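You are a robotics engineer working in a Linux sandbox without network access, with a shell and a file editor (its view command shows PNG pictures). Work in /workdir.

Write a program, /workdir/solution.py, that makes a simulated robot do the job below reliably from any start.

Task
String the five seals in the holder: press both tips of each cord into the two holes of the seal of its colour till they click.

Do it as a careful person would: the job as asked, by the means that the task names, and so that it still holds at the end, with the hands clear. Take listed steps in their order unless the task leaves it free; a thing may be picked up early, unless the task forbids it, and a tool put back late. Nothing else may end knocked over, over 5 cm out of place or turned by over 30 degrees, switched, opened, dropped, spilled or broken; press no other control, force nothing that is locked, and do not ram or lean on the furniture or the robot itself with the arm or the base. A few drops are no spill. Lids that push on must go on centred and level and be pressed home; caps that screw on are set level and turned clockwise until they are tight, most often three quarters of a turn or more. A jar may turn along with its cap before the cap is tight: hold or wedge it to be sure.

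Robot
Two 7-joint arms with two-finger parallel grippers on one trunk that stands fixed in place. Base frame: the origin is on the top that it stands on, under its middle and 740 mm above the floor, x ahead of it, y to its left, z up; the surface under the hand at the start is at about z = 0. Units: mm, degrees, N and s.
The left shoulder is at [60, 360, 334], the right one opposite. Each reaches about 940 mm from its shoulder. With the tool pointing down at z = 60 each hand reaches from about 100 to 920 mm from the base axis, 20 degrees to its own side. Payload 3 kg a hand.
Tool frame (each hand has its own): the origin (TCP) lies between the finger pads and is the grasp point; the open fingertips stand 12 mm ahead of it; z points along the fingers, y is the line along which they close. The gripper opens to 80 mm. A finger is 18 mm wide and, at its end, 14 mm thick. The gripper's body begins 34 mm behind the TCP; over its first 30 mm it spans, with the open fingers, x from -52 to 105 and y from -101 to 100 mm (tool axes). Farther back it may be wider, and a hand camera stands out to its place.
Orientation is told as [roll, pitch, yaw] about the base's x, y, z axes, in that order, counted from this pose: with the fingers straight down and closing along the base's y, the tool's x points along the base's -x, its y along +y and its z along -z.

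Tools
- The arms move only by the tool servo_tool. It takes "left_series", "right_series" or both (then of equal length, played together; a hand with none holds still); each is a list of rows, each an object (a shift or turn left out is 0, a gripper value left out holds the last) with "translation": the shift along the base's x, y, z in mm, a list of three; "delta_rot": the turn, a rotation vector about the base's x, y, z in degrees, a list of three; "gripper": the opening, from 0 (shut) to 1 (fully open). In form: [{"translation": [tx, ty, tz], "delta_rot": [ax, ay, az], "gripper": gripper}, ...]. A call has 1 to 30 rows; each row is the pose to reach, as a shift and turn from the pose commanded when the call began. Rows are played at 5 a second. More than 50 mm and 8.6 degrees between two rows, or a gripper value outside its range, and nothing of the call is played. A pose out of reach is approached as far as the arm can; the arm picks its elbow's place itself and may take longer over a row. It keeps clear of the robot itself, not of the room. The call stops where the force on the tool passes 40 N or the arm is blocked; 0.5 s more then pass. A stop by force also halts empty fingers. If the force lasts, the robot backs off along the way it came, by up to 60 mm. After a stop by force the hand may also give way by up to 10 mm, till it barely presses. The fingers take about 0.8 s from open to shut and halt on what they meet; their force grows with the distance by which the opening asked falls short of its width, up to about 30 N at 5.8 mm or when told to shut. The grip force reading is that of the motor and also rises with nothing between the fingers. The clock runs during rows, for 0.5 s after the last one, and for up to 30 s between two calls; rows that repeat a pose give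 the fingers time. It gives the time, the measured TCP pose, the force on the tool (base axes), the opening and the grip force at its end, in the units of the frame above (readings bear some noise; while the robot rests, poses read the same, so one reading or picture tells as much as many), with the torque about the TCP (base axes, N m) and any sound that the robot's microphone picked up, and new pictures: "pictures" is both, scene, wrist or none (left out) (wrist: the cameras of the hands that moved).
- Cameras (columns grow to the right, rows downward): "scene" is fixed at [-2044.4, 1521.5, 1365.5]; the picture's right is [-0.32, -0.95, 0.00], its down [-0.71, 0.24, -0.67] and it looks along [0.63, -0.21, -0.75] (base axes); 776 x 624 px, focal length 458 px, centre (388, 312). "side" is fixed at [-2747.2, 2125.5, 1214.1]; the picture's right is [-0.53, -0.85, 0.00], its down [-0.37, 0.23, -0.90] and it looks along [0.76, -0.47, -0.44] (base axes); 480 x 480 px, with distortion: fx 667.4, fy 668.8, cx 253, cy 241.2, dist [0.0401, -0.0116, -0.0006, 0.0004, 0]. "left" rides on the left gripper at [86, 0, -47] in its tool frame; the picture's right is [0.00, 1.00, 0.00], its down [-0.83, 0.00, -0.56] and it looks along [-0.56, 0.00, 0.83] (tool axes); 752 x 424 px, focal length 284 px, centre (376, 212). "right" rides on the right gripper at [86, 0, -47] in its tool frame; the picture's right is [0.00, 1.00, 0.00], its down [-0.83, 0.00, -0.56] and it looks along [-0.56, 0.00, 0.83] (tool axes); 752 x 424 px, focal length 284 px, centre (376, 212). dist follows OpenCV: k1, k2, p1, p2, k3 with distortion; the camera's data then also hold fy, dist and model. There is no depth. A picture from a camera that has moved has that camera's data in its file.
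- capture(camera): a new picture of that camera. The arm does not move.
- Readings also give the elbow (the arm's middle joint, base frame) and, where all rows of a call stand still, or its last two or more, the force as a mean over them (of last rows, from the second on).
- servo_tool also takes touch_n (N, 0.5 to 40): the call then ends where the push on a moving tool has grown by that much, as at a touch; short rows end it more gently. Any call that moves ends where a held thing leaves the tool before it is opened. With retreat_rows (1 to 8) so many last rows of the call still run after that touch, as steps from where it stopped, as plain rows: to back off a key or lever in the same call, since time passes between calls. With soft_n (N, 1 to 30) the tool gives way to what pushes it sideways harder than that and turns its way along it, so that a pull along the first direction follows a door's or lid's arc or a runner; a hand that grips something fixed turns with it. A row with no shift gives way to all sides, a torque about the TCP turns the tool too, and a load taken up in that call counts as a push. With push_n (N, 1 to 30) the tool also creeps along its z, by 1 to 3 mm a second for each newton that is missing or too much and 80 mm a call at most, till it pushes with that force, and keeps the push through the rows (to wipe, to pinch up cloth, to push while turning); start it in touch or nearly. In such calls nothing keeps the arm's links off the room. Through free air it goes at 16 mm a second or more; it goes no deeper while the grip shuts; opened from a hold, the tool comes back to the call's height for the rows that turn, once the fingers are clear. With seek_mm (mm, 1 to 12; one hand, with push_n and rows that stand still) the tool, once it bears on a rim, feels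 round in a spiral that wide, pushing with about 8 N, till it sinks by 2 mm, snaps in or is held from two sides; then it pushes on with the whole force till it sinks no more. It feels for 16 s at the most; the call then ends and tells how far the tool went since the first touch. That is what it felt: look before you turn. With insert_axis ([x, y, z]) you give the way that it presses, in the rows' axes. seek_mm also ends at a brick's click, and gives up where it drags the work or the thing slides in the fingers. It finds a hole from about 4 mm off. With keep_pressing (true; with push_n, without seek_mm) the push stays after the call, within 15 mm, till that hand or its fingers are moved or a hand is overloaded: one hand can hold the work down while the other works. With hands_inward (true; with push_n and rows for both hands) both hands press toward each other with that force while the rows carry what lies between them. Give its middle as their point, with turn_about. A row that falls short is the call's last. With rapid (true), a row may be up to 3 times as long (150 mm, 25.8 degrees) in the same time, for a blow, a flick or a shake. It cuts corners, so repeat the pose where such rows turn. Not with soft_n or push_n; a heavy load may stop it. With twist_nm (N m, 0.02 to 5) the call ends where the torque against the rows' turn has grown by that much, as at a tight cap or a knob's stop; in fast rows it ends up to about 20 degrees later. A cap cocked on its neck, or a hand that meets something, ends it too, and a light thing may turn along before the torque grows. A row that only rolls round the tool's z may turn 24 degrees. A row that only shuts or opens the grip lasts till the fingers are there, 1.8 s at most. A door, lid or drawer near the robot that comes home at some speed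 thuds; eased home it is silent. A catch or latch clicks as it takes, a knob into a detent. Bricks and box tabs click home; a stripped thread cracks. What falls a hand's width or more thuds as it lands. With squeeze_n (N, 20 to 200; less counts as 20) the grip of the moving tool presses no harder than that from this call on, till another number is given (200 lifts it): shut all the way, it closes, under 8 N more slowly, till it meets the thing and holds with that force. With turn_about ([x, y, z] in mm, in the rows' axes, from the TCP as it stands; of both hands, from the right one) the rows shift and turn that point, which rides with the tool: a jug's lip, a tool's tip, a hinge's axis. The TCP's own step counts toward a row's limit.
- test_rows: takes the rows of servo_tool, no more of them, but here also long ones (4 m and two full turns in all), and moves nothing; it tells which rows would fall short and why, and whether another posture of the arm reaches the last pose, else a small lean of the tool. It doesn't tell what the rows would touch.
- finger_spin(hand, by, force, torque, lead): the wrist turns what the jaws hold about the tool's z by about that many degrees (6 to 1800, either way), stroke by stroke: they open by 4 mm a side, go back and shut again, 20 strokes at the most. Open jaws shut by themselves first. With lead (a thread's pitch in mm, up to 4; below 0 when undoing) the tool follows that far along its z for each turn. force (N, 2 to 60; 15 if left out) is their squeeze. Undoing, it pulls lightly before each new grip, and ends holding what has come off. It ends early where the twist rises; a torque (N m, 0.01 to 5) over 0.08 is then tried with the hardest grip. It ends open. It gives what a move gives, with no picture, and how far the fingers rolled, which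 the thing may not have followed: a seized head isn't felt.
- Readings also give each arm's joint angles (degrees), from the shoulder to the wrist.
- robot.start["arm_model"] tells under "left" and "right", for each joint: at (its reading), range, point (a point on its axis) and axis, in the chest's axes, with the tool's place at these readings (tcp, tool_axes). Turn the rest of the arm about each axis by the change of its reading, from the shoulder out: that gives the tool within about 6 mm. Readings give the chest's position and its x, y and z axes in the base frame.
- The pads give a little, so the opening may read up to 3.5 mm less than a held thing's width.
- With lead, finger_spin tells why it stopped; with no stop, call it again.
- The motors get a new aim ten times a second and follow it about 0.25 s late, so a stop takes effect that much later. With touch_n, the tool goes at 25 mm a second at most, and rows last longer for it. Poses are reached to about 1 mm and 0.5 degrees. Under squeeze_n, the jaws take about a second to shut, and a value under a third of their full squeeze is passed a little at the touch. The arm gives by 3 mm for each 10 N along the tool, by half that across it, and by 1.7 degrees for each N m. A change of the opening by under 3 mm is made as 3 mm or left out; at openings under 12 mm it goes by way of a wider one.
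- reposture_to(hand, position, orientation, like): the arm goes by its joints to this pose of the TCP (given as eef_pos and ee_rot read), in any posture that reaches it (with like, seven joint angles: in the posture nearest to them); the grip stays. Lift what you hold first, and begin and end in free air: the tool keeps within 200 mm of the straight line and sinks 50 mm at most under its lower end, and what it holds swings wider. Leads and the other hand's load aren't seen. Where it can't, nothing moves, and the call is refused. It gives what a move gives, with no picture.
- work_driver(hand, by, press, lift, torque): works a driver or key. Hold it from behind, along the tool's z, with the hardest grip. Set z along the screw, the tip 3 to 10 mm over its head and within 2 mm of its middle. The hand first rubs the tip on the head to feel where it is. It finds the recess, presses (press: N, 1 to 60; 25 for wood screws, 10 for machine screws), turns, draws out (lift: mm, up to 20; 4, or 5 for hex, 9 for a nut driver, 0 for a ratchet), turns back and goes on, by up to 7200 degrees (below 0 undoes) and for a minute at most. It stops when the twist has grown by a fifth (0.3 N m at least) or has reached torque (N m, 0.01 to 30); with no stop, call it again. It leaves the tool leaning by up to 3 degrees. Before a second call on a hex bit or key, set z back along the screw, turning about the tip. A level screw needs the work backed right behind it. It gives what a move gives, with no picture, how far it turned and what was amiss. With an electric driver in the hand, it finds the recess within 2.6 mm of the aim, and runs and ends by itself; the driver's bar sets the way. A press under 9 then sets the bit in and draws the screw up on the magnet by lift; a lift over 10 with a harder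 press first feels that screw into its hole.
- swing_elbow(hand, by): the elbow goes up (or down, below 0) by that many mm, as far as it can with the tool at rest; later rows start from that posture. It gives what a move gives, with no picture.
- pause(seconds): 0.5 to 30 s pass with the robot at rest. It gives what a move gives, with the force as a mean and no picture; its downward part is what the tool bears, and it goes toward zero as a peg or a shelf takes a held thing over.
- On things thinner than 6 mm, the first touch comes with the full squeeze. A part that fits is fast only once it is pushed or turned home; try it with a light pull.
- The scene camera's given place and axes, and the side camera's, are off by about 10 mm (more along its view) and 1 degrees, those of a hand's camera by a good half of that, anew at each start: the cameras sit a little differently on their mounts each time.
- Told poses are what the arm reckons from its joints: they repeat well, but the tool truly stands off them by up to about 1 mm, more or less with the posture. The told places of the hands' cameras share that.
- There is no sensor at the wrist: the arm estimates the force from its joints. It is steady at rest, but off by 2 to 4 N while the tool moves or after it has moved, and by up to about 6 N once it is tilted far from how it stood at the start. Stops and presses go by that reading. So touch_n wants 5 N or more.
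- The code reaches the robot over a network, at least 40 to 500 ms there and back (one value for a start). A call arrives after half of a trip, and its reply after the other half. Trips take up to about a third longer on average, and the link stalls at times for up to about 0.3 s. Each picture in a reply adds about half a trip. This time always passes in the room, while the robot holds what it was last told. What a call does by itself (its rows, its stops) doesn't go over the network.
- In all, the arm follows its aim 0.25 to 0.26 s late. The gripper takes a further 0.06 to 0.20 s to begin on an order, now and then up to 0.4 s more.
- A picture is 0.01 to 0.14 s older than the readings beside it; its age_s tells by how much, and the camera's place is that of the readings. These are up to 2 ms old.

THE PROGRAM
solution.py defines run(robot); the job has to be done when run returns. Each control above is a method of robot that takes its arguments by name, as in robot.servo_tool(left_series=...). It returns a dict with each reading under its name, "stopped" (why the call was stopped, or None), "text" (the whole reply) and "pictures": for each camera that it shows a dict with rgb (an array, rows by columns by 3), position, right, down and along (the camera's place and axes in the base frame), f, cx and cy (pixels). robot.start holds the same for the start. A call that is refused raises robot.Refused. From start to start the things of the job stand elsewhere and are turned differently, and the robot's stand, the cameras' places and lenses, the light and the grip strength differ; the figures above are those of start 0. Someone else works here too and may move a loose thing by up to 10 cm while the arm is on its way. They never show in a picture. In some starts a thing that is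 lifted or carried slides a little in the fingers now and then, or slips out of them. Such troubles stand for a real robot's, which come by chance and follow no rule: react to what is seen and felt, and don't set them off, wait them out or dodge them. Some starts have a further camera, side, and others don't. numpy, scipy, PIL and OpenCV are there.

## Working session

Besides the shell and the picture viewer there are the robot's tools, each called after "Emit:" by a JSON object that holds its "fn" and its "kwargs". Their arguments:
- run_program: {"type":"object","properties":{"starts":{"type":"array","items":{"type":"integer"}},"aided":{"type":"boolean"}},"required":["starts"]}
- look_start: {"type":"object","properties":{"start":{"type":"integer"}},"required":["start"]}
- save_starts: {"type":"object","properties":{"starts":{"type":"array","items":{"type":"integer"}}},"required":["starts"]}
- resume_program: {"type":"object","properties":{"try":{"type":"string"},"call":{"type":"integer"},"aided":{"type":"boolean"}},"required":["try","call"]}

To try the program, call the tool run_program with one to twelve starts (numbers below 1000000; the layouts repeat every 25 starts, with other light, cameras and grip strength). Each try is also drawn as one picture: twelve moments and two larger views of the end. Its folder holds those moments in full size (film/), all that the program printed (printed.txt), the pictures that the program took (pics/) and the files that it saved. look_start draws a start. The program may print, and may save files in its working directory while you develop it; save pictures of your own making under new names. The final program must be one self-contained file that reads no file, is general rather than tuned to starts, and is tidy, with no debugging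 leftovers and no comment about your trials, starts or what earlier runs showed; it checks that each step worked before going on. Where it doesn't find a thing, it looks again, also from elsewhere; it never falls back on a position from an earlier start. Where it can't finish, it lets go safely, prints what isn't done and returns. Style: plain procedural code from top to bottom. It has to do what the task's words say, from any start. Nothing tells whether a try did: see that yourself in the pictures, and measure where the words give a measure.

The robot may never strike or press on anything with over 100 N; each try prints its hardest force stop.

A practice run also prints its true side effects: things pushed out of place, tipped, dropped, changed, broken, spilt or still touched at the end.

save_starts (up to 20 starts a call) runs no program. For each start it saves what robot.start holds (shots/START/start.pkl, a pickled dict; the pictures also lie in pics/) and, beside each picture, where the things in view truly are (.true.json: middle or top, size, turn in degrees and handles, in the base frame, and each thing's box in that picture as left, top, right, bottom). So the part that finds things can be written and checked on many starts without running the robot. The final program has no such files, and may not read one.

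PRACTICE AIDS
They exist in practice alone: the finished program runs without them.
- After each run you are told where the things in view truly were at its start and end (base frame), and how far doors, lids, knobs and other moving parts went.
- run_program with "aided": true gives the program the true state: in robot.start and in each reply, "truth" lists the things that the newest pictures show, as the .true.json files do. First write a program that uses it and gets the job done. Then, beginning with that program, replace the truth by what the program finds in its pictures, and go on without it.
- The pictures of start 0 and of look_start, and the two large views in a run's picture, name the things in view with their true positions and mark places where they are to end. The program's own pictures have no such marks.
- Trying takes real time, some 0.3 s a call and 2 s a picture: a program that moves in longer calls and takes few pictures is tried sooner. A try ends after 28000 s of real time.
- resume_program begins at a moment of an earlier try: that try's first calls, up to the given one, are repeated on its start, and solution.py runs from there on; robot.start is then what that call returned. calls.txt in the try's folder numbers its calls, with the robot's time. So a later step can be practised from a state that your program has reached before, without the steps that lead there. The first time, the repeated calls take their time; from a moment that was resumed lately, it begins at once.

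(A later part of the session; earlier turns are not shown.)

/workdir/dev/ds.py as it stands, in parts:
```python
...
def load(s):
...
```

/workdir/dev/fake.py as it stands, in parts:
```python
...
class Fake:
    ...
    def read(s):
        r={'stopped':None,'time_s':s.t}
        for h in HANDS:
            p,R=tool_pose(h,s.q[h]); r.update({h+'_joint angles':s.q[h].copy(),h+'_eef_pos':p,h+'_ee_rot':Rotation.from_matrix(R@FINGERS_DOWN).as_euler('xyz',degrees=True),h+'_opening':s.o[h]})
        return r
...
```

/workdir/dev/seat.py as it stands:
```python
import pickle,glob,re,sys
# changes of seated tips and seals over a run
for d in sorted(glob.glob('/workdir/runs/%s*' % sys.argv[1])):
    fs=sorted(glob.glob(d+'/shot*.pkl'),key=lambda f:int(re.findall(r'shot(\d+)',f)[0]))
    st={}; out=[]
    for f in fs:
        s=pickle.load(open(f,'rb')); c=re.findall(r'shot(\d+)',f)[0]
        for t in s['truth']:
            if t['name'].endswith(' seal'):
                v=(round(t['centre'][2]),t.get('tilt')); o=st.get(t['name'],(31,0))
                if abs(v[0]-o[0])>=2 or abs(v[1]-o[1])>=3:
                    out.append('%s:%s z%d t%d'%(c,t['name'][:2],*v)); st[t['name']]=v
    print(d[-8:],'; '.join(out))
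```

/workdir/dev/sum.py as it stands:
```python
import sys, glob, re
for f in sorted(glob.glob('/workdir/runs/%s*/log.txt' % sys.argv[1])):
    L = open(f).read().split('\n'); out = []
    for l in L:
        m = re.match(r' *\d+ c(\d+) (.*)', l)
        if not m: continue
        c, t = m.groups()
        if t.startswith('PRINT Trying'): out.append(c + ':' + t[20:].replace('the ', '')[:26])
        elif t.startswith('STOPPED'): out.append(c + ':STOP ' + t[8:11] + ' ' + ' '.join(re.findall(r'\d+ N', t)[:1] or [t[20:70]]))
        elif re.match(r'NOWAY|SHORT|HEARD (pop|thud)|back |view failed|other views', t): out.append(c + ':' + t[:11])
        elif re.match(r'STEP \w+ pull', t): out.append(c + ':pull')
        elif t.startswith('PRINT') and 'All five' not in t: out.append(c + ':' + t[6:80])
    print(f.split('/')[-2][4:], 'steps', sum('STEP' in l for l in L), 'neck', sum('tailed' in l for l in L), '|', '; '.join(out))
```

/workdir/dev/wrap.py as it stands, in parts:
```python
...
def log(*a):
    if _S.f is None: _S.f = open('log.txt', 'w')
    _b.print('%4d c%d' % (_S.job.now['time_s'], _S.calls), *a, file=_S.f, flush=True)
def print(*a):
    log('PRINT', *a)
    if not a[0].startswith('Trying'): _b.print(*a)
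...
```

Emit:
{"fn": "run_program", "kwargs": {"starts": [126,127,130,131,135,137,140,141,143,145,146,147], "aided": true}}

```text
start 126: the program ran to its end; ended at 1409 s after 1055 calls; force stops 0; side effects: none; picture: runs/022_start126/film.png
truly, at the start (base frame, mm): green cord cone middle [556.0, -570.0, 84.0], turned -90.0 degrees; seal chart middle [487.0, 49.0, 89.0], turned -66.0 degrees; white cord cone middle [506.0, -690.0, 84.0], turned -90.0 degrees; gold seal middle [271.0, 10.0, 31.0], turned -90.0 degrees; red seal middle [271.0, 90.0, 31.0], turned -90.0 degrees
truly, at the end (base frame, mm): red cord middle [286.0, 119.0, 55.0]; red cord tip middle [271.0, 101.0, 60.0], turned 33.0 degrees; red cord tip middle [271.0, 80.0, 60.0], turned -148.0 degrees; gold cord middle [250.0, 39.0, 63.0]; gold cord tip middle [271.0, -1.0, 60.0], turned 116.0 degrees; blue cord middle [248.0, -46.0, 62.0]; blue cord tip middle [271.0, -59.0, 60.0], turned -100.0 degrees; green cord middle [239.0, -140.0, 59.0]; green cord tip middle [271.0, -139.0, 60.0], turned -28.0 degrees; green cord tip middle [271.0, -160.0, 60.0], turned -73.0 degrees; white cord middle [300.0, -215.0, 65.0]; white cord tip middle [271.0, -220.0, 60.0], turned -153.0 degrees; white cord tip middle [271.0, -240.0, 61.0], turned 73.0 degrees; green cord cone middle [556.0, -570.0, 84.0], turned -90.0 degrees; box of seals middle [516.0, 500.0, 50.0], turned -85.0 degrees; white cord cone middle [506.0, -690.0, 84.0], turned -90.0 degrees
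All five seals are strung.

start 127: the program ran to its end; ended at 1432 s after 1132 calls; force stops 0; side effects: none; picture: runs/022_start127/film.png
truly, at the start (base frame, mm): green cord cone middle [556.0, -570.0, 84.0], turned -90.0 degrees; seal chart middle [453.0, 5.0, 89.0], turned -67.0 degrees; white cord cone middle [506.0, -690.0, 84.0], turned -90.0 degrees; gold seal middle [271.0, 10.0, 31.0], turned -90.0 degrees; blue seal middle [271.0, -70.0, 31.0], turned -90.0 degrees; red seal middle [271.0, 90.0, 31.0], turned -90.0 degrees; green seal middle [271.0, -150.0, 31.0], turned -90.0 degrees
truly, at the end (base frame, mm): red cord middle [259.0, 57.0, 66.0]; red cord tip middle [271.0, 100.0, 60.0], turned 30.0 degrees; red cord tip middle [271.0, 79.0, 60.0], turned -110.0 degrees; gold cord middle [297.0, 30.0, 56.0]; gold cord tip middle [271.0, 0.0, 60.0], turned 71.0 degrees; gold cord tip middle [271.0, 20.0, 61.0], turned 117.0 degrees; blue cord middle [266.0, -34.0, 69.0]; blue cord tip middle [271.0, -80.0, 60.0], turned -146.0 degrees; blue cord tip middle [271.0, -59.0, 61.0], turned -103.0 degrees; green cord middle [265.0, -191.0, 83.0]; green cord tip middle [271.0, -160.0, 60.0], turned -26.0 degrees; green cord tip middle [271.0, -139.0, 60.0], turned 107.0 degrees; white cord middle [241.0, -208.0, 69.0]; white cord tip middle [271.0, -219.0, 60.0], turned -153.0 degrees; white cord tip middle [271.0, -240.0, 60.0], turned -153.0 degrees; green cord cone middle [556.0, -570.0, 84.0], turned -90.0 degrees
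All five seals are strung.

start 130: the program ran to its end; ended at 1182 s after 981 calls; force stops 0; side effects: none; picture: runs/022_start130/film.png
truly, at the start (base frame, mm): seal chart middle [463.0, 23.0, 89.0], turned -117.0 degrees; box of seals middle [516.0, 600.0, 50.0], turned -85.0 degrees; white seal middle [271.0, -130.0, 31.0], turned -90.0 degrees; green seal middle [271.0, -50.0, 31.0], turned -90.0 degrees; green cord cone middle [556.0, -470.0, 84.0], turned -90.0 degrees; gold seal middle [271.0, 110.0, 31.0], turned -90.0 degrees
truly, at the end (base frame, mm): red cord middle [236.0, 197.0, 63.0]; red cord tip middle [271.0, 180.0, 60.0], turned -153.0 degrees; red cord tip middle [271.0, 201.0, 60.0], turned 117.0 degrees; gold cord middle [248.0, 129.0, 56.0]; blue cord middle [246.0, 40.0, 59.0]; blue cord tip middle [271.0, 40.0, 60.0], turned -118.0 degrees; blue cord tip middle [271.0, 19.0, 60.0], turned 19.0 degrees; green cord middle [299.0, -42.0, 66.0]; green cord tip middle [271.0, -61.0, 60.0], turned -68.0 degrees; green cord tip middle [271.0, -40.0, 60.0], turned 60.0 degrees; white cord middle [238.0, -127.0, 61.0]; white cord tip middle [271.0, -120.0, 60.0], turned 109.0 degrees; white cord tip middle [271.0, -141.0, 60.0], turned -112.0 degrees; green cord cone middle [556.0, -470.0, 84.0], turned -90.0 degrees; white cord cone middle [506.0, -590.0, 84.0], turned -90.0 degrees; box of seals middle [516.0, 600.0, 50.0], turned -85.0 degrees
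All five seals are strung.

start 131: the program ran to its end; ended at 1472 s after 1038 calls; force stops 0; side effects: none; picture: runs/022_start131/film.png
truly, at the start (base frame, mm): blue cord middle [294.0, -194.0, 19.0]; blue cord tip middle [349.0, -205.0, 4.0], turned -125.0 degrees; blue cord tip middle [325.0, -240.0, 4.0], turned -125.0 degrees; white cord middle [152.0, -50.0, 2.0]; seal chart middle [442.0, 71.0, 89.0], turned -98.0 degrees; white seal middle [271.0, -180.0, 31.0], turned -90.0 degrees; green cord cone middle [556.0, -520.0, 84.0], turned -90.0 degrees; green seal middle [271.0, -100.0, 31.0], turned -90.0 degrees; gold seal middle [271.0, 60.0, 31.0], turned -90.0 degrees; blue seal middle [271.0, -20.0, 31.0], turned -90.0 degrees; white cord cone middle [506.0, -640.0, 84.0], turned -90.0 degrees
truly, at the end (base frame, mm): red cord middle [235.0, 149.0, 64.0]; red cord tip middle [271.0, 130.0, 60.0], turned 15.0 degrees; red cord tip middle [271.0, 151.0, 60.0], turned -27.0 degrees; gold cord middle [253.0, 88.0, 64.0]; gold cord tip middle [271.0, 50.0, 61.0], turned -22.0 degrees; green cord middle [250.0, -73.0, 64.0]; green cord tip middle [271.0, -90.0, 60.0], turned 124.0 degrees; green cord tip middle [271.0, -110.0, 60.0], turned -63.0 degrees; white cord middle [268.0, -141.0, 67.0]; white cord tip middle [271.0, -170.0, 60.0], turned -100.0 degrees; white cord tip middle [271.0, -190.0, 60.0], turned -147.0 degrees; green cord cone middle [556.0, -520.0, 84.0], turned -90.0 degrees; box of seals middle [516.0, 550.0, 50.0], turned -85.0 degrees; white cord cone middle [506.0, -640.0, 84.0], turned -90.0 degrees
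All five seals are strung.

start 135: the program ran to its end; ended at 1387 s after 1158 calls; force stops 0; side effects: none; picture: runs/022_start135/film.png
truly, at the start (base frame, mm): seal chart middle [459.0, -83.0, 89.0], turned -66.0 degrees; red seal middle [271.0, 190.0, 31.0], turned -90.0 degrees; box of seals middle [516.0, 600.0, 50.0], turned -85.0 degrees; white seal middle [271.0, -130.0, 31.0], turned -90.0 degrees; green cord cone middle [556.0, -470.0, 84.0], turned -90.0 degrees; green seal middle [271.0, -50.0, 31.0], turned -90.0 degrees; gold seal middle [271.0, 110.0, 31.0], turned -90.0 degrees; blue seal middle [271.0, 30.0, 31.0], turned -90.0 degrees
truly, at the end (base frame, mm): red cord middle [234.0, 189.0, 61.0]; red cord tip middle [271.0, 200.0, 60.0], turned -91.0 degrees; red cord tip middle [271.0, 179.0, 60.0], turned -163.0 degrees; gold cord middle [250.0, 122.0, 57.0]; gold cord tip middle [271.0, 121.0, 60.0], turned -73.0 degrees; blue cord middle [241.0, 25.0, 59.0]; green cord middle [259.0, -16.0, 63.0]; green cord tip middle [271.0, -60.0, 60.0], turned 56.0 degrees; green cord tip middle [271.0, -39.0, 61.0], turned -147.0 degrees; white cord middle [244.0, -116.0, 49.0]; white cord tip middle [271.0, -119.0, 60.0], turned -51.0 degrees; white cord tip middle [271.0, -140.0, 60.0], turned -110.0 degrees; green cord cone middle [556.0, -470.0, 84.0], turned -90.0 degrees; white cord cone middle [506.0, -590.0, 84.0], turned -90.0 degrees; box of seals middle [516.0, 600.0, 50.0], turned -85.0 degrees
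All five seals are strung.

start 137: the program ran to its end; ended at 1343 s after 1101 calls; force stops 0; side effects: none; picture: runs/022_start137/film.png
truly, at the start (base frame, mm): seal chart middle [479.0, 90.0, 89.0], turned -95.0 degrees; box of seals middle [516.0, 600.0, 50.0], turned -85.0 degrees; red seal middle [271.0, 190.0, 31.0], turned -90.0 degrees; green seal middle [271.0, -50.0, 31.0], turned -90.0 degrees; white seal middle [271.0, -130.0, 31.0], turned -90.0 degrees; blue seal middle [271.0, 30.0, 31.0], turned -90.0 degrees
truly, at the end (base frame, mm): red cord middle [273.0, 226.0, 54.0]; red cord tip middle [271.0, 201.0, 60.0], turned -82.0 degrees; red cord tip middle [271.0, 180.0, 60.0], turned 152.0 degrees; gold cord middle [267.0, 116.0, 67.0]; gold cord tip middle [271.0, 121.0, 60.0], turned -115.0 degrees; blue cord middle [240.0, 48.0, 61.0]; blue cord tip middle [271.0, 40.0, 60.0], turned -109.0 degrees; blue cord tip middle [271.0, 19.0, 60.0], turned -107.0 degrees; green cord middle [239.0, -39.0, 63.0]; green cord tip middle [271.0, -39.0, 60.0], turned 154.0 degrees; green cord tip middle [271.0, -60.0, 60.0], turned -63.0 degrees; white cord middle [295.0, -111.0, 64.0]; white cord tip middle [271.0, -140.0, 60.0], turned -64.0 degrees; white cord tip middle [272.0, -120.0, 60.0], turned 73.0 degrees; green cord cone middle [556.0, -470.0, 84.0], turned -90.0 degrees; white cord cone middle [506.0, -590.0, 84.0], turned -90.0 degrees
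All five seals are strung.

start 140: the program ran to its end; ended at 1455 s after 1083 calls; force stops 1, the hardest at 53 N; side effects: none; picture: runs/022_start140/film.png
truly, at the start (base frame, mm): red cord middle [107.0, -4.0, 2.0]; gold cord middle [111.0, 179.0, 2.0]; blue cord middle [55.0, -139.0, 2.0]; green cord middle [131.0, 118.0, 2.0]; white cord middle [96.0, 91.0, 2.0]; seal chart middle [471.0, 5.0, 89.0], turned -107.0 degrees; red seal middle [271.0, 190.0, 31.0], turned -90.0 degrees; box of seals middle [516.0, 600.0, 50.0], turned -85.0 degrees; green seal middle [271.0, -50.0, 31.0], turned -90.0 degrees; white seal middle [271.0, -130.0, 31.0], turned -90.0 degrees; blue seal middle [271.0, 30.0, 31.0], turned -90.0 degrees; gold seal middle [271.0, 110.0, 31.0], turned -90.0 degrees; green cord cone middle [556.0, -470.0, 84.0], turned -90.0 degrees
truly, at the end (base frame, mm): red cord middle [236.0, 190.0, 67.0]; red cord tip middle [271.0, 180.0, 60.0], turned 107.0 degrees; red cord tip middle [271.0, 201.0, 61.0], turned 9.0 degrees; gold cord middle [292.0, 126.0, 65.0]; blue cord middle [296.0, 55.0, 61.0]; blue cord tip middle [271.0, 19.0, 60.0], turned 76.0 degrees; blue cord tip middle [271.0, 40.0, 60.0], turned 124.0 degrees; green cord middle [239.0, -50.0, 51.0]; green cord tip middle [271.0, -60.0, 60.0], turned -28.0 degrees; green cord tip middle [271.0, -39.0, 60.0], turned 152.0 degrees; white cord middle [248.0, -98.0, 72.0]; white cord tip middle [271.0, -140.0, 61.0], turned 24.0 degrees; white cord tip middle [271.0, -119.0, 60.0], turned -18.0 degrees; green cord cone middle [556.0, -470.0, 84.0], turned -90.0 degrees; white cord cone middle [506.0, -590.0, 84.0], turned -90.0 degrees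; box of seals middle [516.0, 600.0, 50.0], turned -85.0 degrees
All five seals are strung.

start 141: the program ran to its end; ended at 1289 s after 984 calls; force stops 0; side effects: none; picture: runs/022_start141/film.png
truly, at the start (base frame, mm): seal chart middle [483.0, -58.0, 89.0], turned -111.0 degrees; green cord cone middle [556.0, -570.0, 84.0], turned -90.0 degrees; white cord cone middle [506.0, -690.0, 84.0], turned -90.0 degrees; gold seal middle [271.0, 10.0, 31.0], turned -90.0 degrees; blue seal middle [271.0, -70.0, 31.0], turned -90.0 degrees; white seal middle [271.0, -230.0, 31.0], turned -90.0 degrees; green seal middle [271.0, -150.0, 31.0], turned -90.0 degrees
truly, at the end (base frame, mm): red cord middle [261.0, 84.0, 64.0]; red cord tip middle [271.0, 100.0, 60.0], turned -26.0 degrees; red cord tip middle [271.0, 79.0, 60.0], turned 152.0 degrees; gold cord middle [283.0, 43.0, 63.0]; gold cord tip middle [271.0, -1.0, 61.0], turned -153.0 degrees; gold cord tip middle [271.0, 20.0, 61.0], turned 163.0 degrees; blue cord middle [254.0, -53.0, 61.0]; blue cord tip middle [271.0, -59.0, 60.0], turned -80.0 degrees; blue cord tip middle [271.0, -80.0, 60.0], turned 14.0 degrees; green cord middle [261.0, -120.0, 59.0]; green cord tip middle [272.0, -139.0, 60.0], turned 61.0 degrees; green cord tip middle [271.0, -160.0, 60.0], turned -29.0 degrees; white cord middle [253.0, -231.0, 58.0]; white cord tip middle [271.0, -220.0, 61.0], turned 80.0 degrees; white cord tip middle [271.0, -241.0, 60.0], turned 124.0 degrees; green cord cone middle [556.0, -570.0, 84.0], turned -90.0 degrees
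All five seals are strung.

start 143: the program ran to its end; ended at 1374 s after 998 calls; force stops 0; side effects: none; picture: runs/022_start143/film.png
truly, at the start (base frame, mm): seal chart middle [476.0, -17.0, 89.0], turned -100.0 degrees; green cord cone middle [556.0, -470.0, 84.0], turned -90.0 degrees; white seal middle [271.0, -130.0, 31.0], turned -90.0 degrees; green seal middle [271.0, -50.0, 31.0], turned -90.0 degrees; red seal middle [271.0, 190.0, 31.0], turned -90.0 degrees; box of seals middle [516.0, 600.0, 50.0], turned -85.0 degrees; gold seal middle [271.0, 110.0, 31.0], turned -90.0 degrees
truly, at the end (base frame, mm): red cord middle [237.0, 198.0, 62.0]; red cord tip middle [271.0, 179.0, 60.0], turned -122.0 degrees; red cord tip middle [271.0, 200.0, 60.0], turned 55.0 degrees; gold cord tip middle [271.0, 99.0, 61.0], turned 27.0 degrees; blue cord middle [242.0, 41.0, 58.0]; blue cord tip middle [271.0, 19.0, 60.0], turned -109.0 degrees; blue cord tip middle [271.0, 40.0, 60.0], turned -147.0 degrees; green cord middle [260.0, -14.0, 66.0]; green cord tip middle [271.0, -61.0, 60.0], turned -117.0 degrees; green cord tip middle [271.0, -40.0, 60.0], turned 106.0 degrees; white cord middle [250.0, -100.0, 55.0]; white cord tip middle [271.0, -120.0, 60.0], turned 17.0 degrees; white cord tip middle [271.0, -141.0, 60.0], turned -164.0 degrees; green cord cone middle [556.0, -470.0, 84.0], turned -90.0 degrees; white cord cone middle [506.0, -590.0, 84.0], turned -90.0 degrees; box of seals middle [516.0, 600.0, 50.0], turned -85.0 degrees
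All five seals are strung.

start 145: the program ran to its end; ended at 1242 s after 1001 calls; force stops 0; side effects: none; picture: runs/022_start145/film.png
truly, at the start (base frame, mm): red cord middle [109.0, -50.0, 2.0]; blue cord middle [130.0, -212.0, 2.0]; seal chart middle [483.0, 83.0, 89.0], turned -109.0 degrees; box of seals middle [516.0, 600.0, 50.0], turned -85.0 degrees; green seal middle [271.0, -50.0, 31.0], turned -90.0 degrees; white seal middle [271.0, -130.0, 31.0], turned -90.0 degrees; blue seal middle [271.0, 30.0, 31.0], turned -90.0 degrees; gold seal middle [271.0, 110.0, 31.0], turned -90.0 degrees
truly, at the end (base frame, mm): red cord middle [240.0, 208.0, 65.0]; red cord tip middle [271.0, 180.0, 60.0], turned 27.0 degrees; red cord tip middle [272.0, 201.0, 60.0], turned 116.0 degrees; gold cord middle [263.0, 140.0, 68.0]; green cord middle [249.0, -22.0, 65.0]; green cord tip middle [271.0, -60.0, 60.0], turned -67.0 degrees; green cord tip middle [271.0, -39.0, 60.0], turned 156.0 degrees; white cord middle [292.0, -105.0, 66.0]; white cord tip middle [271.0, -141.0, 60.0], turned -108.0 degrees; white cord tip middle [271.0, -120.0, 60.0], turned 113.0 degrees; green cord cone middle [556.0, -470.0, 84.0], turned -90.0 degrees; white cord cone middle [506.0, -590.0, 84.0], turned -90.0 degrees; box of seals middle [516.0, 600.0, 50.0], turned -85.0 degrees
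All five seals are strung.

start 146: the program ran to its end; ended at 1258 s after 942 calls; force stops 0; side effects: none; picture: runs/022_start146/film.png
truly, at the start (base frame, mm): seal chart middle [497.0, 166.0, 89.0], turned -80.0 degrees; green seal middle [271.0, -50.0, 31.0], turned -90.0 degrees; white seal middle [271.0, -130.0, 31.0], turned -90.0 degrees; blue seal middle [271.0, 30.0, 31.0], turned -90.0 degrees; box of seals middle [516.0, 600.0, 50.0], turned -85.0 degrees; red seal middle [271.0, 190.0, 31.0], turned -90.0 degrees; green cord cone middle [556.0, -470.0, 84.0], turned -90.0 degrees
truly, at the end (base frame, mm): red cord middle [272.0, 222.0, 67.0]; red cord tip middle [271.0, 201.0, 60.0], turned -107.0 degrees; red cord tip middle [271.0, 180.0, 60.0], turned 163.0 degrees; gold cord middle [267.0, 131.0, 66.0]; gold cord tip middle [272.0, 100.0, 60.0], turned -145.0 degrees; gold cord tip middle [271.0, 121.0, 60.0], turned -111.0 degrees; blue cord middle [240.0, 36.0, 57.0]; blue cord tip middle [271.0, 40.0, 60.0], turned -73.0 degrees; blue cord tip middle [271.0, 19.0, 60.0], turned -28.0 degrees; green cord middle [242.0, -49.0, 56.0]; green cord tip middle [271.0, -39.0, 60.0], turned 76.0 degrees; green cord tip middle [271.0, -60.0, 60.0], turned -57.0 degrees; white cord middle [248.0, -106.0, 60.0]; white cord tip middle [271.0, -141.0, 60.0], turned -73.0 degrees; white cord tip middle [271.0, -120.0, 60.0], turned 152.0 degrees; green cord cone middle [556.0, -470.0, 84.0], turned -90.0 degrees
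All five seals are strung.

start 147: the program ran to its end; ended at 1305 s after 966 calls; force stops 0; side effects: none; picture: runs/022_start147/film.png
truly, at the start (base frame, mm): seal chart middle [429.0, 34.0, 89.0], turned -104.0 degrees; white seal middle [271.0, -130.0, 31.0], turned -90.0 degrees; green seal middle [271.0, -50.0, 31.0], turned -90.0 degrees; blue seal middle [271.0, 30.0, 31.0], turned -90.0 degrees; red seal middle [271.0, 190.0, 31.0], turned -90.0 degrees; box of seals middle [516.0, 600.0, 50.0], turned -85.0 degrees; green cord cone middle [556.0, -470.0, 84.0], turned -90.0 degrees
truly, at the end (base frame, mm): red cord middle [234.0, 185.0, 62.0]; red cord tip middle [271.0, 200.0, 60.0], turned -34.0 degrees; red cord tip middle [271.0, 179.0, 60.0], turned -28.0 degrees; gold cord middle [284.0, 142.0, 68.0]; gold cord tip middle [271.0, 121.0, 60.0], turned 152.0 degrees; blue cord middle [305.0, 17.0, 62.0]; blue cord tip middle [271.0, 19.0, 60.0], turned 68.0 degrees; blue cord tip middle [270.0, 40.0, 60.0], turned -19.0 degrees; green cord middle [237.0, -39.0, 65.0]; green cord tip middle [271.0, -61.0, 60.0], turned 11.0 degrees; green cord tip middle [271.0, -40.0, 60.0], turned -72.0 degrees; white cord middle [239.0, -133.0, 60.0]; white cord tip middle [271.0, -140.0, 60.0], turned 20.0 degrees; white cord tip middle [271.0, -119.0, 60.0], turned -161.0 degrees; green cord cone middle [556.0, -470.0, 84.0], turned -90.0 degrees; white cord cone middle [506.0, -590.0, 84.0], turned -90.0 degrees
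All five seals are strung.
```

```bash
cd /workdir && python3 dev/sum.py 022 && python3 dev/seat.py 022; cat > dev/fin.py <<'E'
import pickle,glob,re,sys
import numpy as np
# last truth of each hole over the final shots of a run
for d in sorted(glob.glob('/workdir/runs/%s*' % sys.argv[1])):
    fs=sorted(glob.glob(d+'/shot*.pkl'),key=lambda f:int(re.findall(r'shot(\d+)',f)[0]))
    seal={}; last={}
    for f in fs[-30:]:
        s=pickle.load(open(f,'rb'))
        for t in s['truth']:
            if t['name'].endswith(' seal'): seal[t['name'].split()[0]]=t['centre']
        for t in s['truth']:
            c=t['name'].split()[0]
            if t['name'].endswith('cord tip') and c in seal and abs(t['centre'][0]-seal[c][0])<5 and abs(t['centre'][1]-seal[c][1])<15:
                last[c,t['centre'][1]>seal[c][1]]=t['centre'][2]
    snaps=open(d+'/log.txt').read().count('HEARD snap')
    print(d[-8:],len(last),'max z %.1f'%max(last.values()),'snaps',snaps)
E
python3 dev/fin.py 022
```

```text
start126 steps 24 neck 1 | 740:STOP ser topped in row 1 (right hand): the held thing left ; 856:other views
start127 steps 29 neck 0 | 229:other views
start130 steps 23 neck 0 | 
start131 steps 25 neck 0 | 
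start135 steps 28 neck 0 | 100:other views; 382:green tip sits badly in fi; 424:green tip sits badly in fi; 465:green tip sits badly in fi
start137 steps 27 neck 0 | 
start140 steps 27 neck 0 | 207:SHORT row 4; 754:STOP rep 53 N; 754:arm was stopped on its way; 830:NOWAY right; 830:arm finds no way to its ne; 951:other views
start141 steps 22 neck 0 | 813:pull
start143 steps 24 neck 0 | 
start145 steps 24 neck 0 | 
start146 steps 22 neck 0 | 
start147 steps 22 neck 0 | 
start126 716:bl z35 t3; 743:bl z31 t1
start127 
start130 
start131 
start135 
start137 
start140 753:gr z31 t3; 765:gr z31 t0
start141 
start143 
start145 
start146 
start147 
start126 10 max z 61.0 snaps 10
start127 10 max z 61.0 snaps 10
start130 8 max z 60.0 snaps 10
start131 10 max z 61.0 snaps 10
start135 10 max z 61.0 snaps 10
start137 10 max z 60.0 snaps 10
start140 10 max z 61.0 snaps 10
start141 10 max z 61.0 snaps 10
start143 10 max z 61.0 snaps 10
start145 10 max z 60.0 snaps 10
start146 10 max z 60.0 snaps 10
start147 10 max z 60.0 snaps 10
```

```bash
cd /workdir && awk '{c=substr($2,2)+0} c>=690 && c<=760' runs/022_start126/log.txt | cut -c1-230; echo ------; awk '{c=substr($2,2)+0} c>=715 && c<=770' runs/022_start140/log.txt | cut -c1-230
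```

```text
 950 c693 gripped -0.2 [ 0.4 -0.4 -0.2] 6.8  3.7:2 2.6:2 1.7:3 1.6:6
 953 c696 held -0.5 0.5 brass 1.00 T-me [0.  0.  0.2] yaw 93.0 tilt 90
 953 c696 press 1 -33 34
 963 c704 held 0.0 0.0 brass 1.00 T-me [ 0.   0.7 -0.6] yaw -101.0 tilt 1
 966 c707 holes [270.9 -70.1  54.1] -2.0 [[271.0, -70.0, 31.0]]
 966 c707 above 0 0 [271.7 -57.7  54.1] T-me [-0.3  0.5 -0.9] yaw -101.0 tilt 1
 971 c712 probe 1  4.7:3 4.3:7 4.2:11 4.2:17
 974 c716 holes [270.9 -70.1  54.1] 0.4 [[272.0, -70.0, 35.0]]
 974 c716 above -1.8 0 [270.7 -59.9  54.1] T-me [-0.4  0.2 -0.6] yaw -100.0 tilt 2
 980 c722 probe -1  4.5:3 3.4:3 2.3:7 1.7:10 1.0:13
 986 c729 pushed False d[0.  0.2] f[ 0. -1.]  6.9:17 6.4:17 5.5:22 5.0:22 2.0:21 1.5:25 1.4:30
 999 c740 STOPPED servo_tool stopped in row 1 (right hand): the held thing left the tool; the commanded pose is now the
1002 c743 tail 0 0 [-0.   0.2  3. ]  11.0:-1 9.6:-1 8.6:2 7.0:2 6.9:4 T-me [-0.4  0.4  4.4] yaw -100.0 tilt 3 4.0
1008 c750 HEARD snap
1010 c752 tailed True d[-0.2 -0.5] f[2. 0.]  7.0:3 7.0:8 6.9:10 6.9:15 6.7:18 6.4:20 3.9:17 T-me [-0.4  0.4  1.4] yaw -100.0 tilt 3 4.0
------
 944 c716 open -- -- -- -- oo
 944 c716 survey 0 wh(148,30,-40)(210,24,110)
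 944 c716 STEP white move right [148.3  30.1   4. ] (20, 180, 0) 3.2
 944 c716 views [  4.4 -49.8   0. ] [0. 0. 0.] [47.8 17.8] 21
 953 c723 fit [147.4  30.7   4.2] -36 0 T-me [ 0.6 -0.7 -0.2] yaw -126.0 tilt 90
 959 c727 gripped 1.8 [ 0.6 -0.1  1.7] 6.7 
 961 c728 lay [ 132.4 -130.4    4. ] -180 0.2 True False
 988 c744 open -- -- -- -- oo
 988 c744 survey 0 wh(132,-132,180)(192,-13,80)
 988 c744 STEP white move right [192.9 -13.2   4. ] (0, 180, -45) 6.8
 991 c745 views [ 28.7 -41.    0. ] [0. 0. 0.] [58.8 36.1] 21
1003 c753 fit [193.2 -13.1   3.7] 84 -3 T-me [-0.2 -0.9  0.3] yaw 176.0 tilt 90
1003 c754 STOPPED reposture_to stopped (right hand): the force on the tool passed its limit at 53 N (the readings are fro
1005 c754 PRINT Trying again: the arm was stopped on its way.
1012 c760 open -- -- -- -- oo
1012 c760 survey 0 wh(164,-66,-120)(202,-9,130)
1012 c760 STEP white move right [164.5 -66.9   4. ] (20, 0, 0) 2.7
1012 c760 views [ 43.3 -25.    0. ] [12.5 21.7  0. ] [25.1 46.4] 22
1023 c768 fit [165.4 -63.9   4. ] -123 -1 T-me [-0.4 -2.1 -0. ] yaw 146.0 tilt 90
```

```bash
cd /workdir && awk '{c=substr($2,2)+0} c>=360 && c<=510' runs/022_start135/log.txt | cut -c1-200
```

```text
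 453 c362 fit [131.  -26.4   4.8] -179 2 T-me [ 0.   0.4 -0.8] yaw -89.0 tilt 90
 461 c370 gripped -0.4 [ 0.5  0.3 -0.4] 6.5  3.6:-4 2.7:-4 1.5:-4 1.4:-0
 463 c373 held -0.25 0.25 brass 1.00 T-me [-0.1  0.1  0.4] yaw -89.0 tilt 90
 463 c373 press 1 63 41
 475 c382 held 0.75 0.0 brass 0.46 T-me [ 0.7  0.4 -0. ] yaw -137.0 tilt 1
 475 c382 PRINT Trying again: the green tip sits badly in the fingers.
 475 c382 lay [131.7  19.4   4. ] -180 1.1 False False
 496 c397 open oo oo oo -o --
 496 c397 survey 0 gr(131,20,180)
 496 c397 STEP green press right [131.  20.   4.] (45, 0, 0) 0
 496 c397 views [ 0. 75.  0.] [0. 0. 0.] [33.3 14.4] 26
 502 c403 fit [132.3  20.1   4.3] -180 1 T-me [-0.3 -0.1 -0.3] yaw -90.0 tilt 90
 511 c412 gripped -0.4 [ 0.3 -0.6 -0.5] 6.5  3.4:-2 2.4:-2 1.5:-2 1.4:1 1.4:4
 513 c415 held 0.5 0.25 brass 1.00 T-me [0.  0.4 0.7] yaw -90.0 tilt 90
 513 c415 press 1 63 42
 525 c424 held 0.5 0.25 brass 0.50 T-me [0.2 0.4 0.1] yaw -141.0 tilt 0
 525 c424 PRINT Trying again: the green tip sits badly in the fingers.
 525 c424 lay [105.8 -20.6   4. ] -180 1.2 False False
 546 c439 open oo oo oo -o --
 546 c439 survey 0 gr(106,-21,180)
 546 c439 STEP green press right [106. -21.   4.] (45, 0, 0) 0
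 546 c439 views [ 0. 75.  0.] [0. 0. 0.] [33.3 14.4] 26
 552 c445 fit [106.8 -20.3   4.3] -180 0 T-me [ 0.2  0.3 -0.3] yaw -90.0 tilt 90
 560 c453 gripped -0.4 [-0.   0.6 -0.2] 6.5  3.7:-2 2.9:-2 1.5:-2 1.4:1
 562 c456 held 0.5 0.0 brass 1.00 T-me [-0.2  0.5  0.5] yaw -89.0 tilt 90
 562 c456 press 1 63 42
 573 c465 held 0.5 0.5 brass 0.50 T-me [-0.   1.4  0.8] yaw -136.0 tilt 1
 573 c465 PRINT Trying again: the green tip sits badly in the fingers.
 573 c465 lay [ 132.  -130.6    4. ] -155 1.9 False False
 595 c482 open oo oo oo -o --
 595 c482 survey 0 re(167,-82,20)(158,-44,20) go(154,194,-10)(148,156,-10) bl(196,-174,10)(204,-213,10) gr(132,-132,-149)
 595 c482 choices [('red', 5.2), ('gold', 3.1), ('blue', 5.1), ('green', 0)]
 595 c482 STEP gold move right [148.9 156.3   4. ] (0, 0, 0) 2.1
 595 c482 views [ -8.7 -49.2   0. ] [0. 0. 0.] [41.2 35.5] 20
 607 c489 fit [149.1 156.2   4.1] -8 -1 T-me [ 0.9  0.8 -0.1] yaw -98.0 tilt 90
 612 c493 gripped 0.2 [ 0.  -0.3  0.3] 6.5 
 613 c494 lay [131.3 109.5   4. ] -180 0.2 False False
 631 c507 open oo oo oo -o --
 631 c507 survey 0 go(131,109,180)(154,194,-10)
 631 c507 STEP gold move right [155.  194.5   4. ] (0, 180, 0) 2.2
 633 c508 views [ -8.7 -49.2   0. ] [0. 0. 0.] [41.9 27. ] 20
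```

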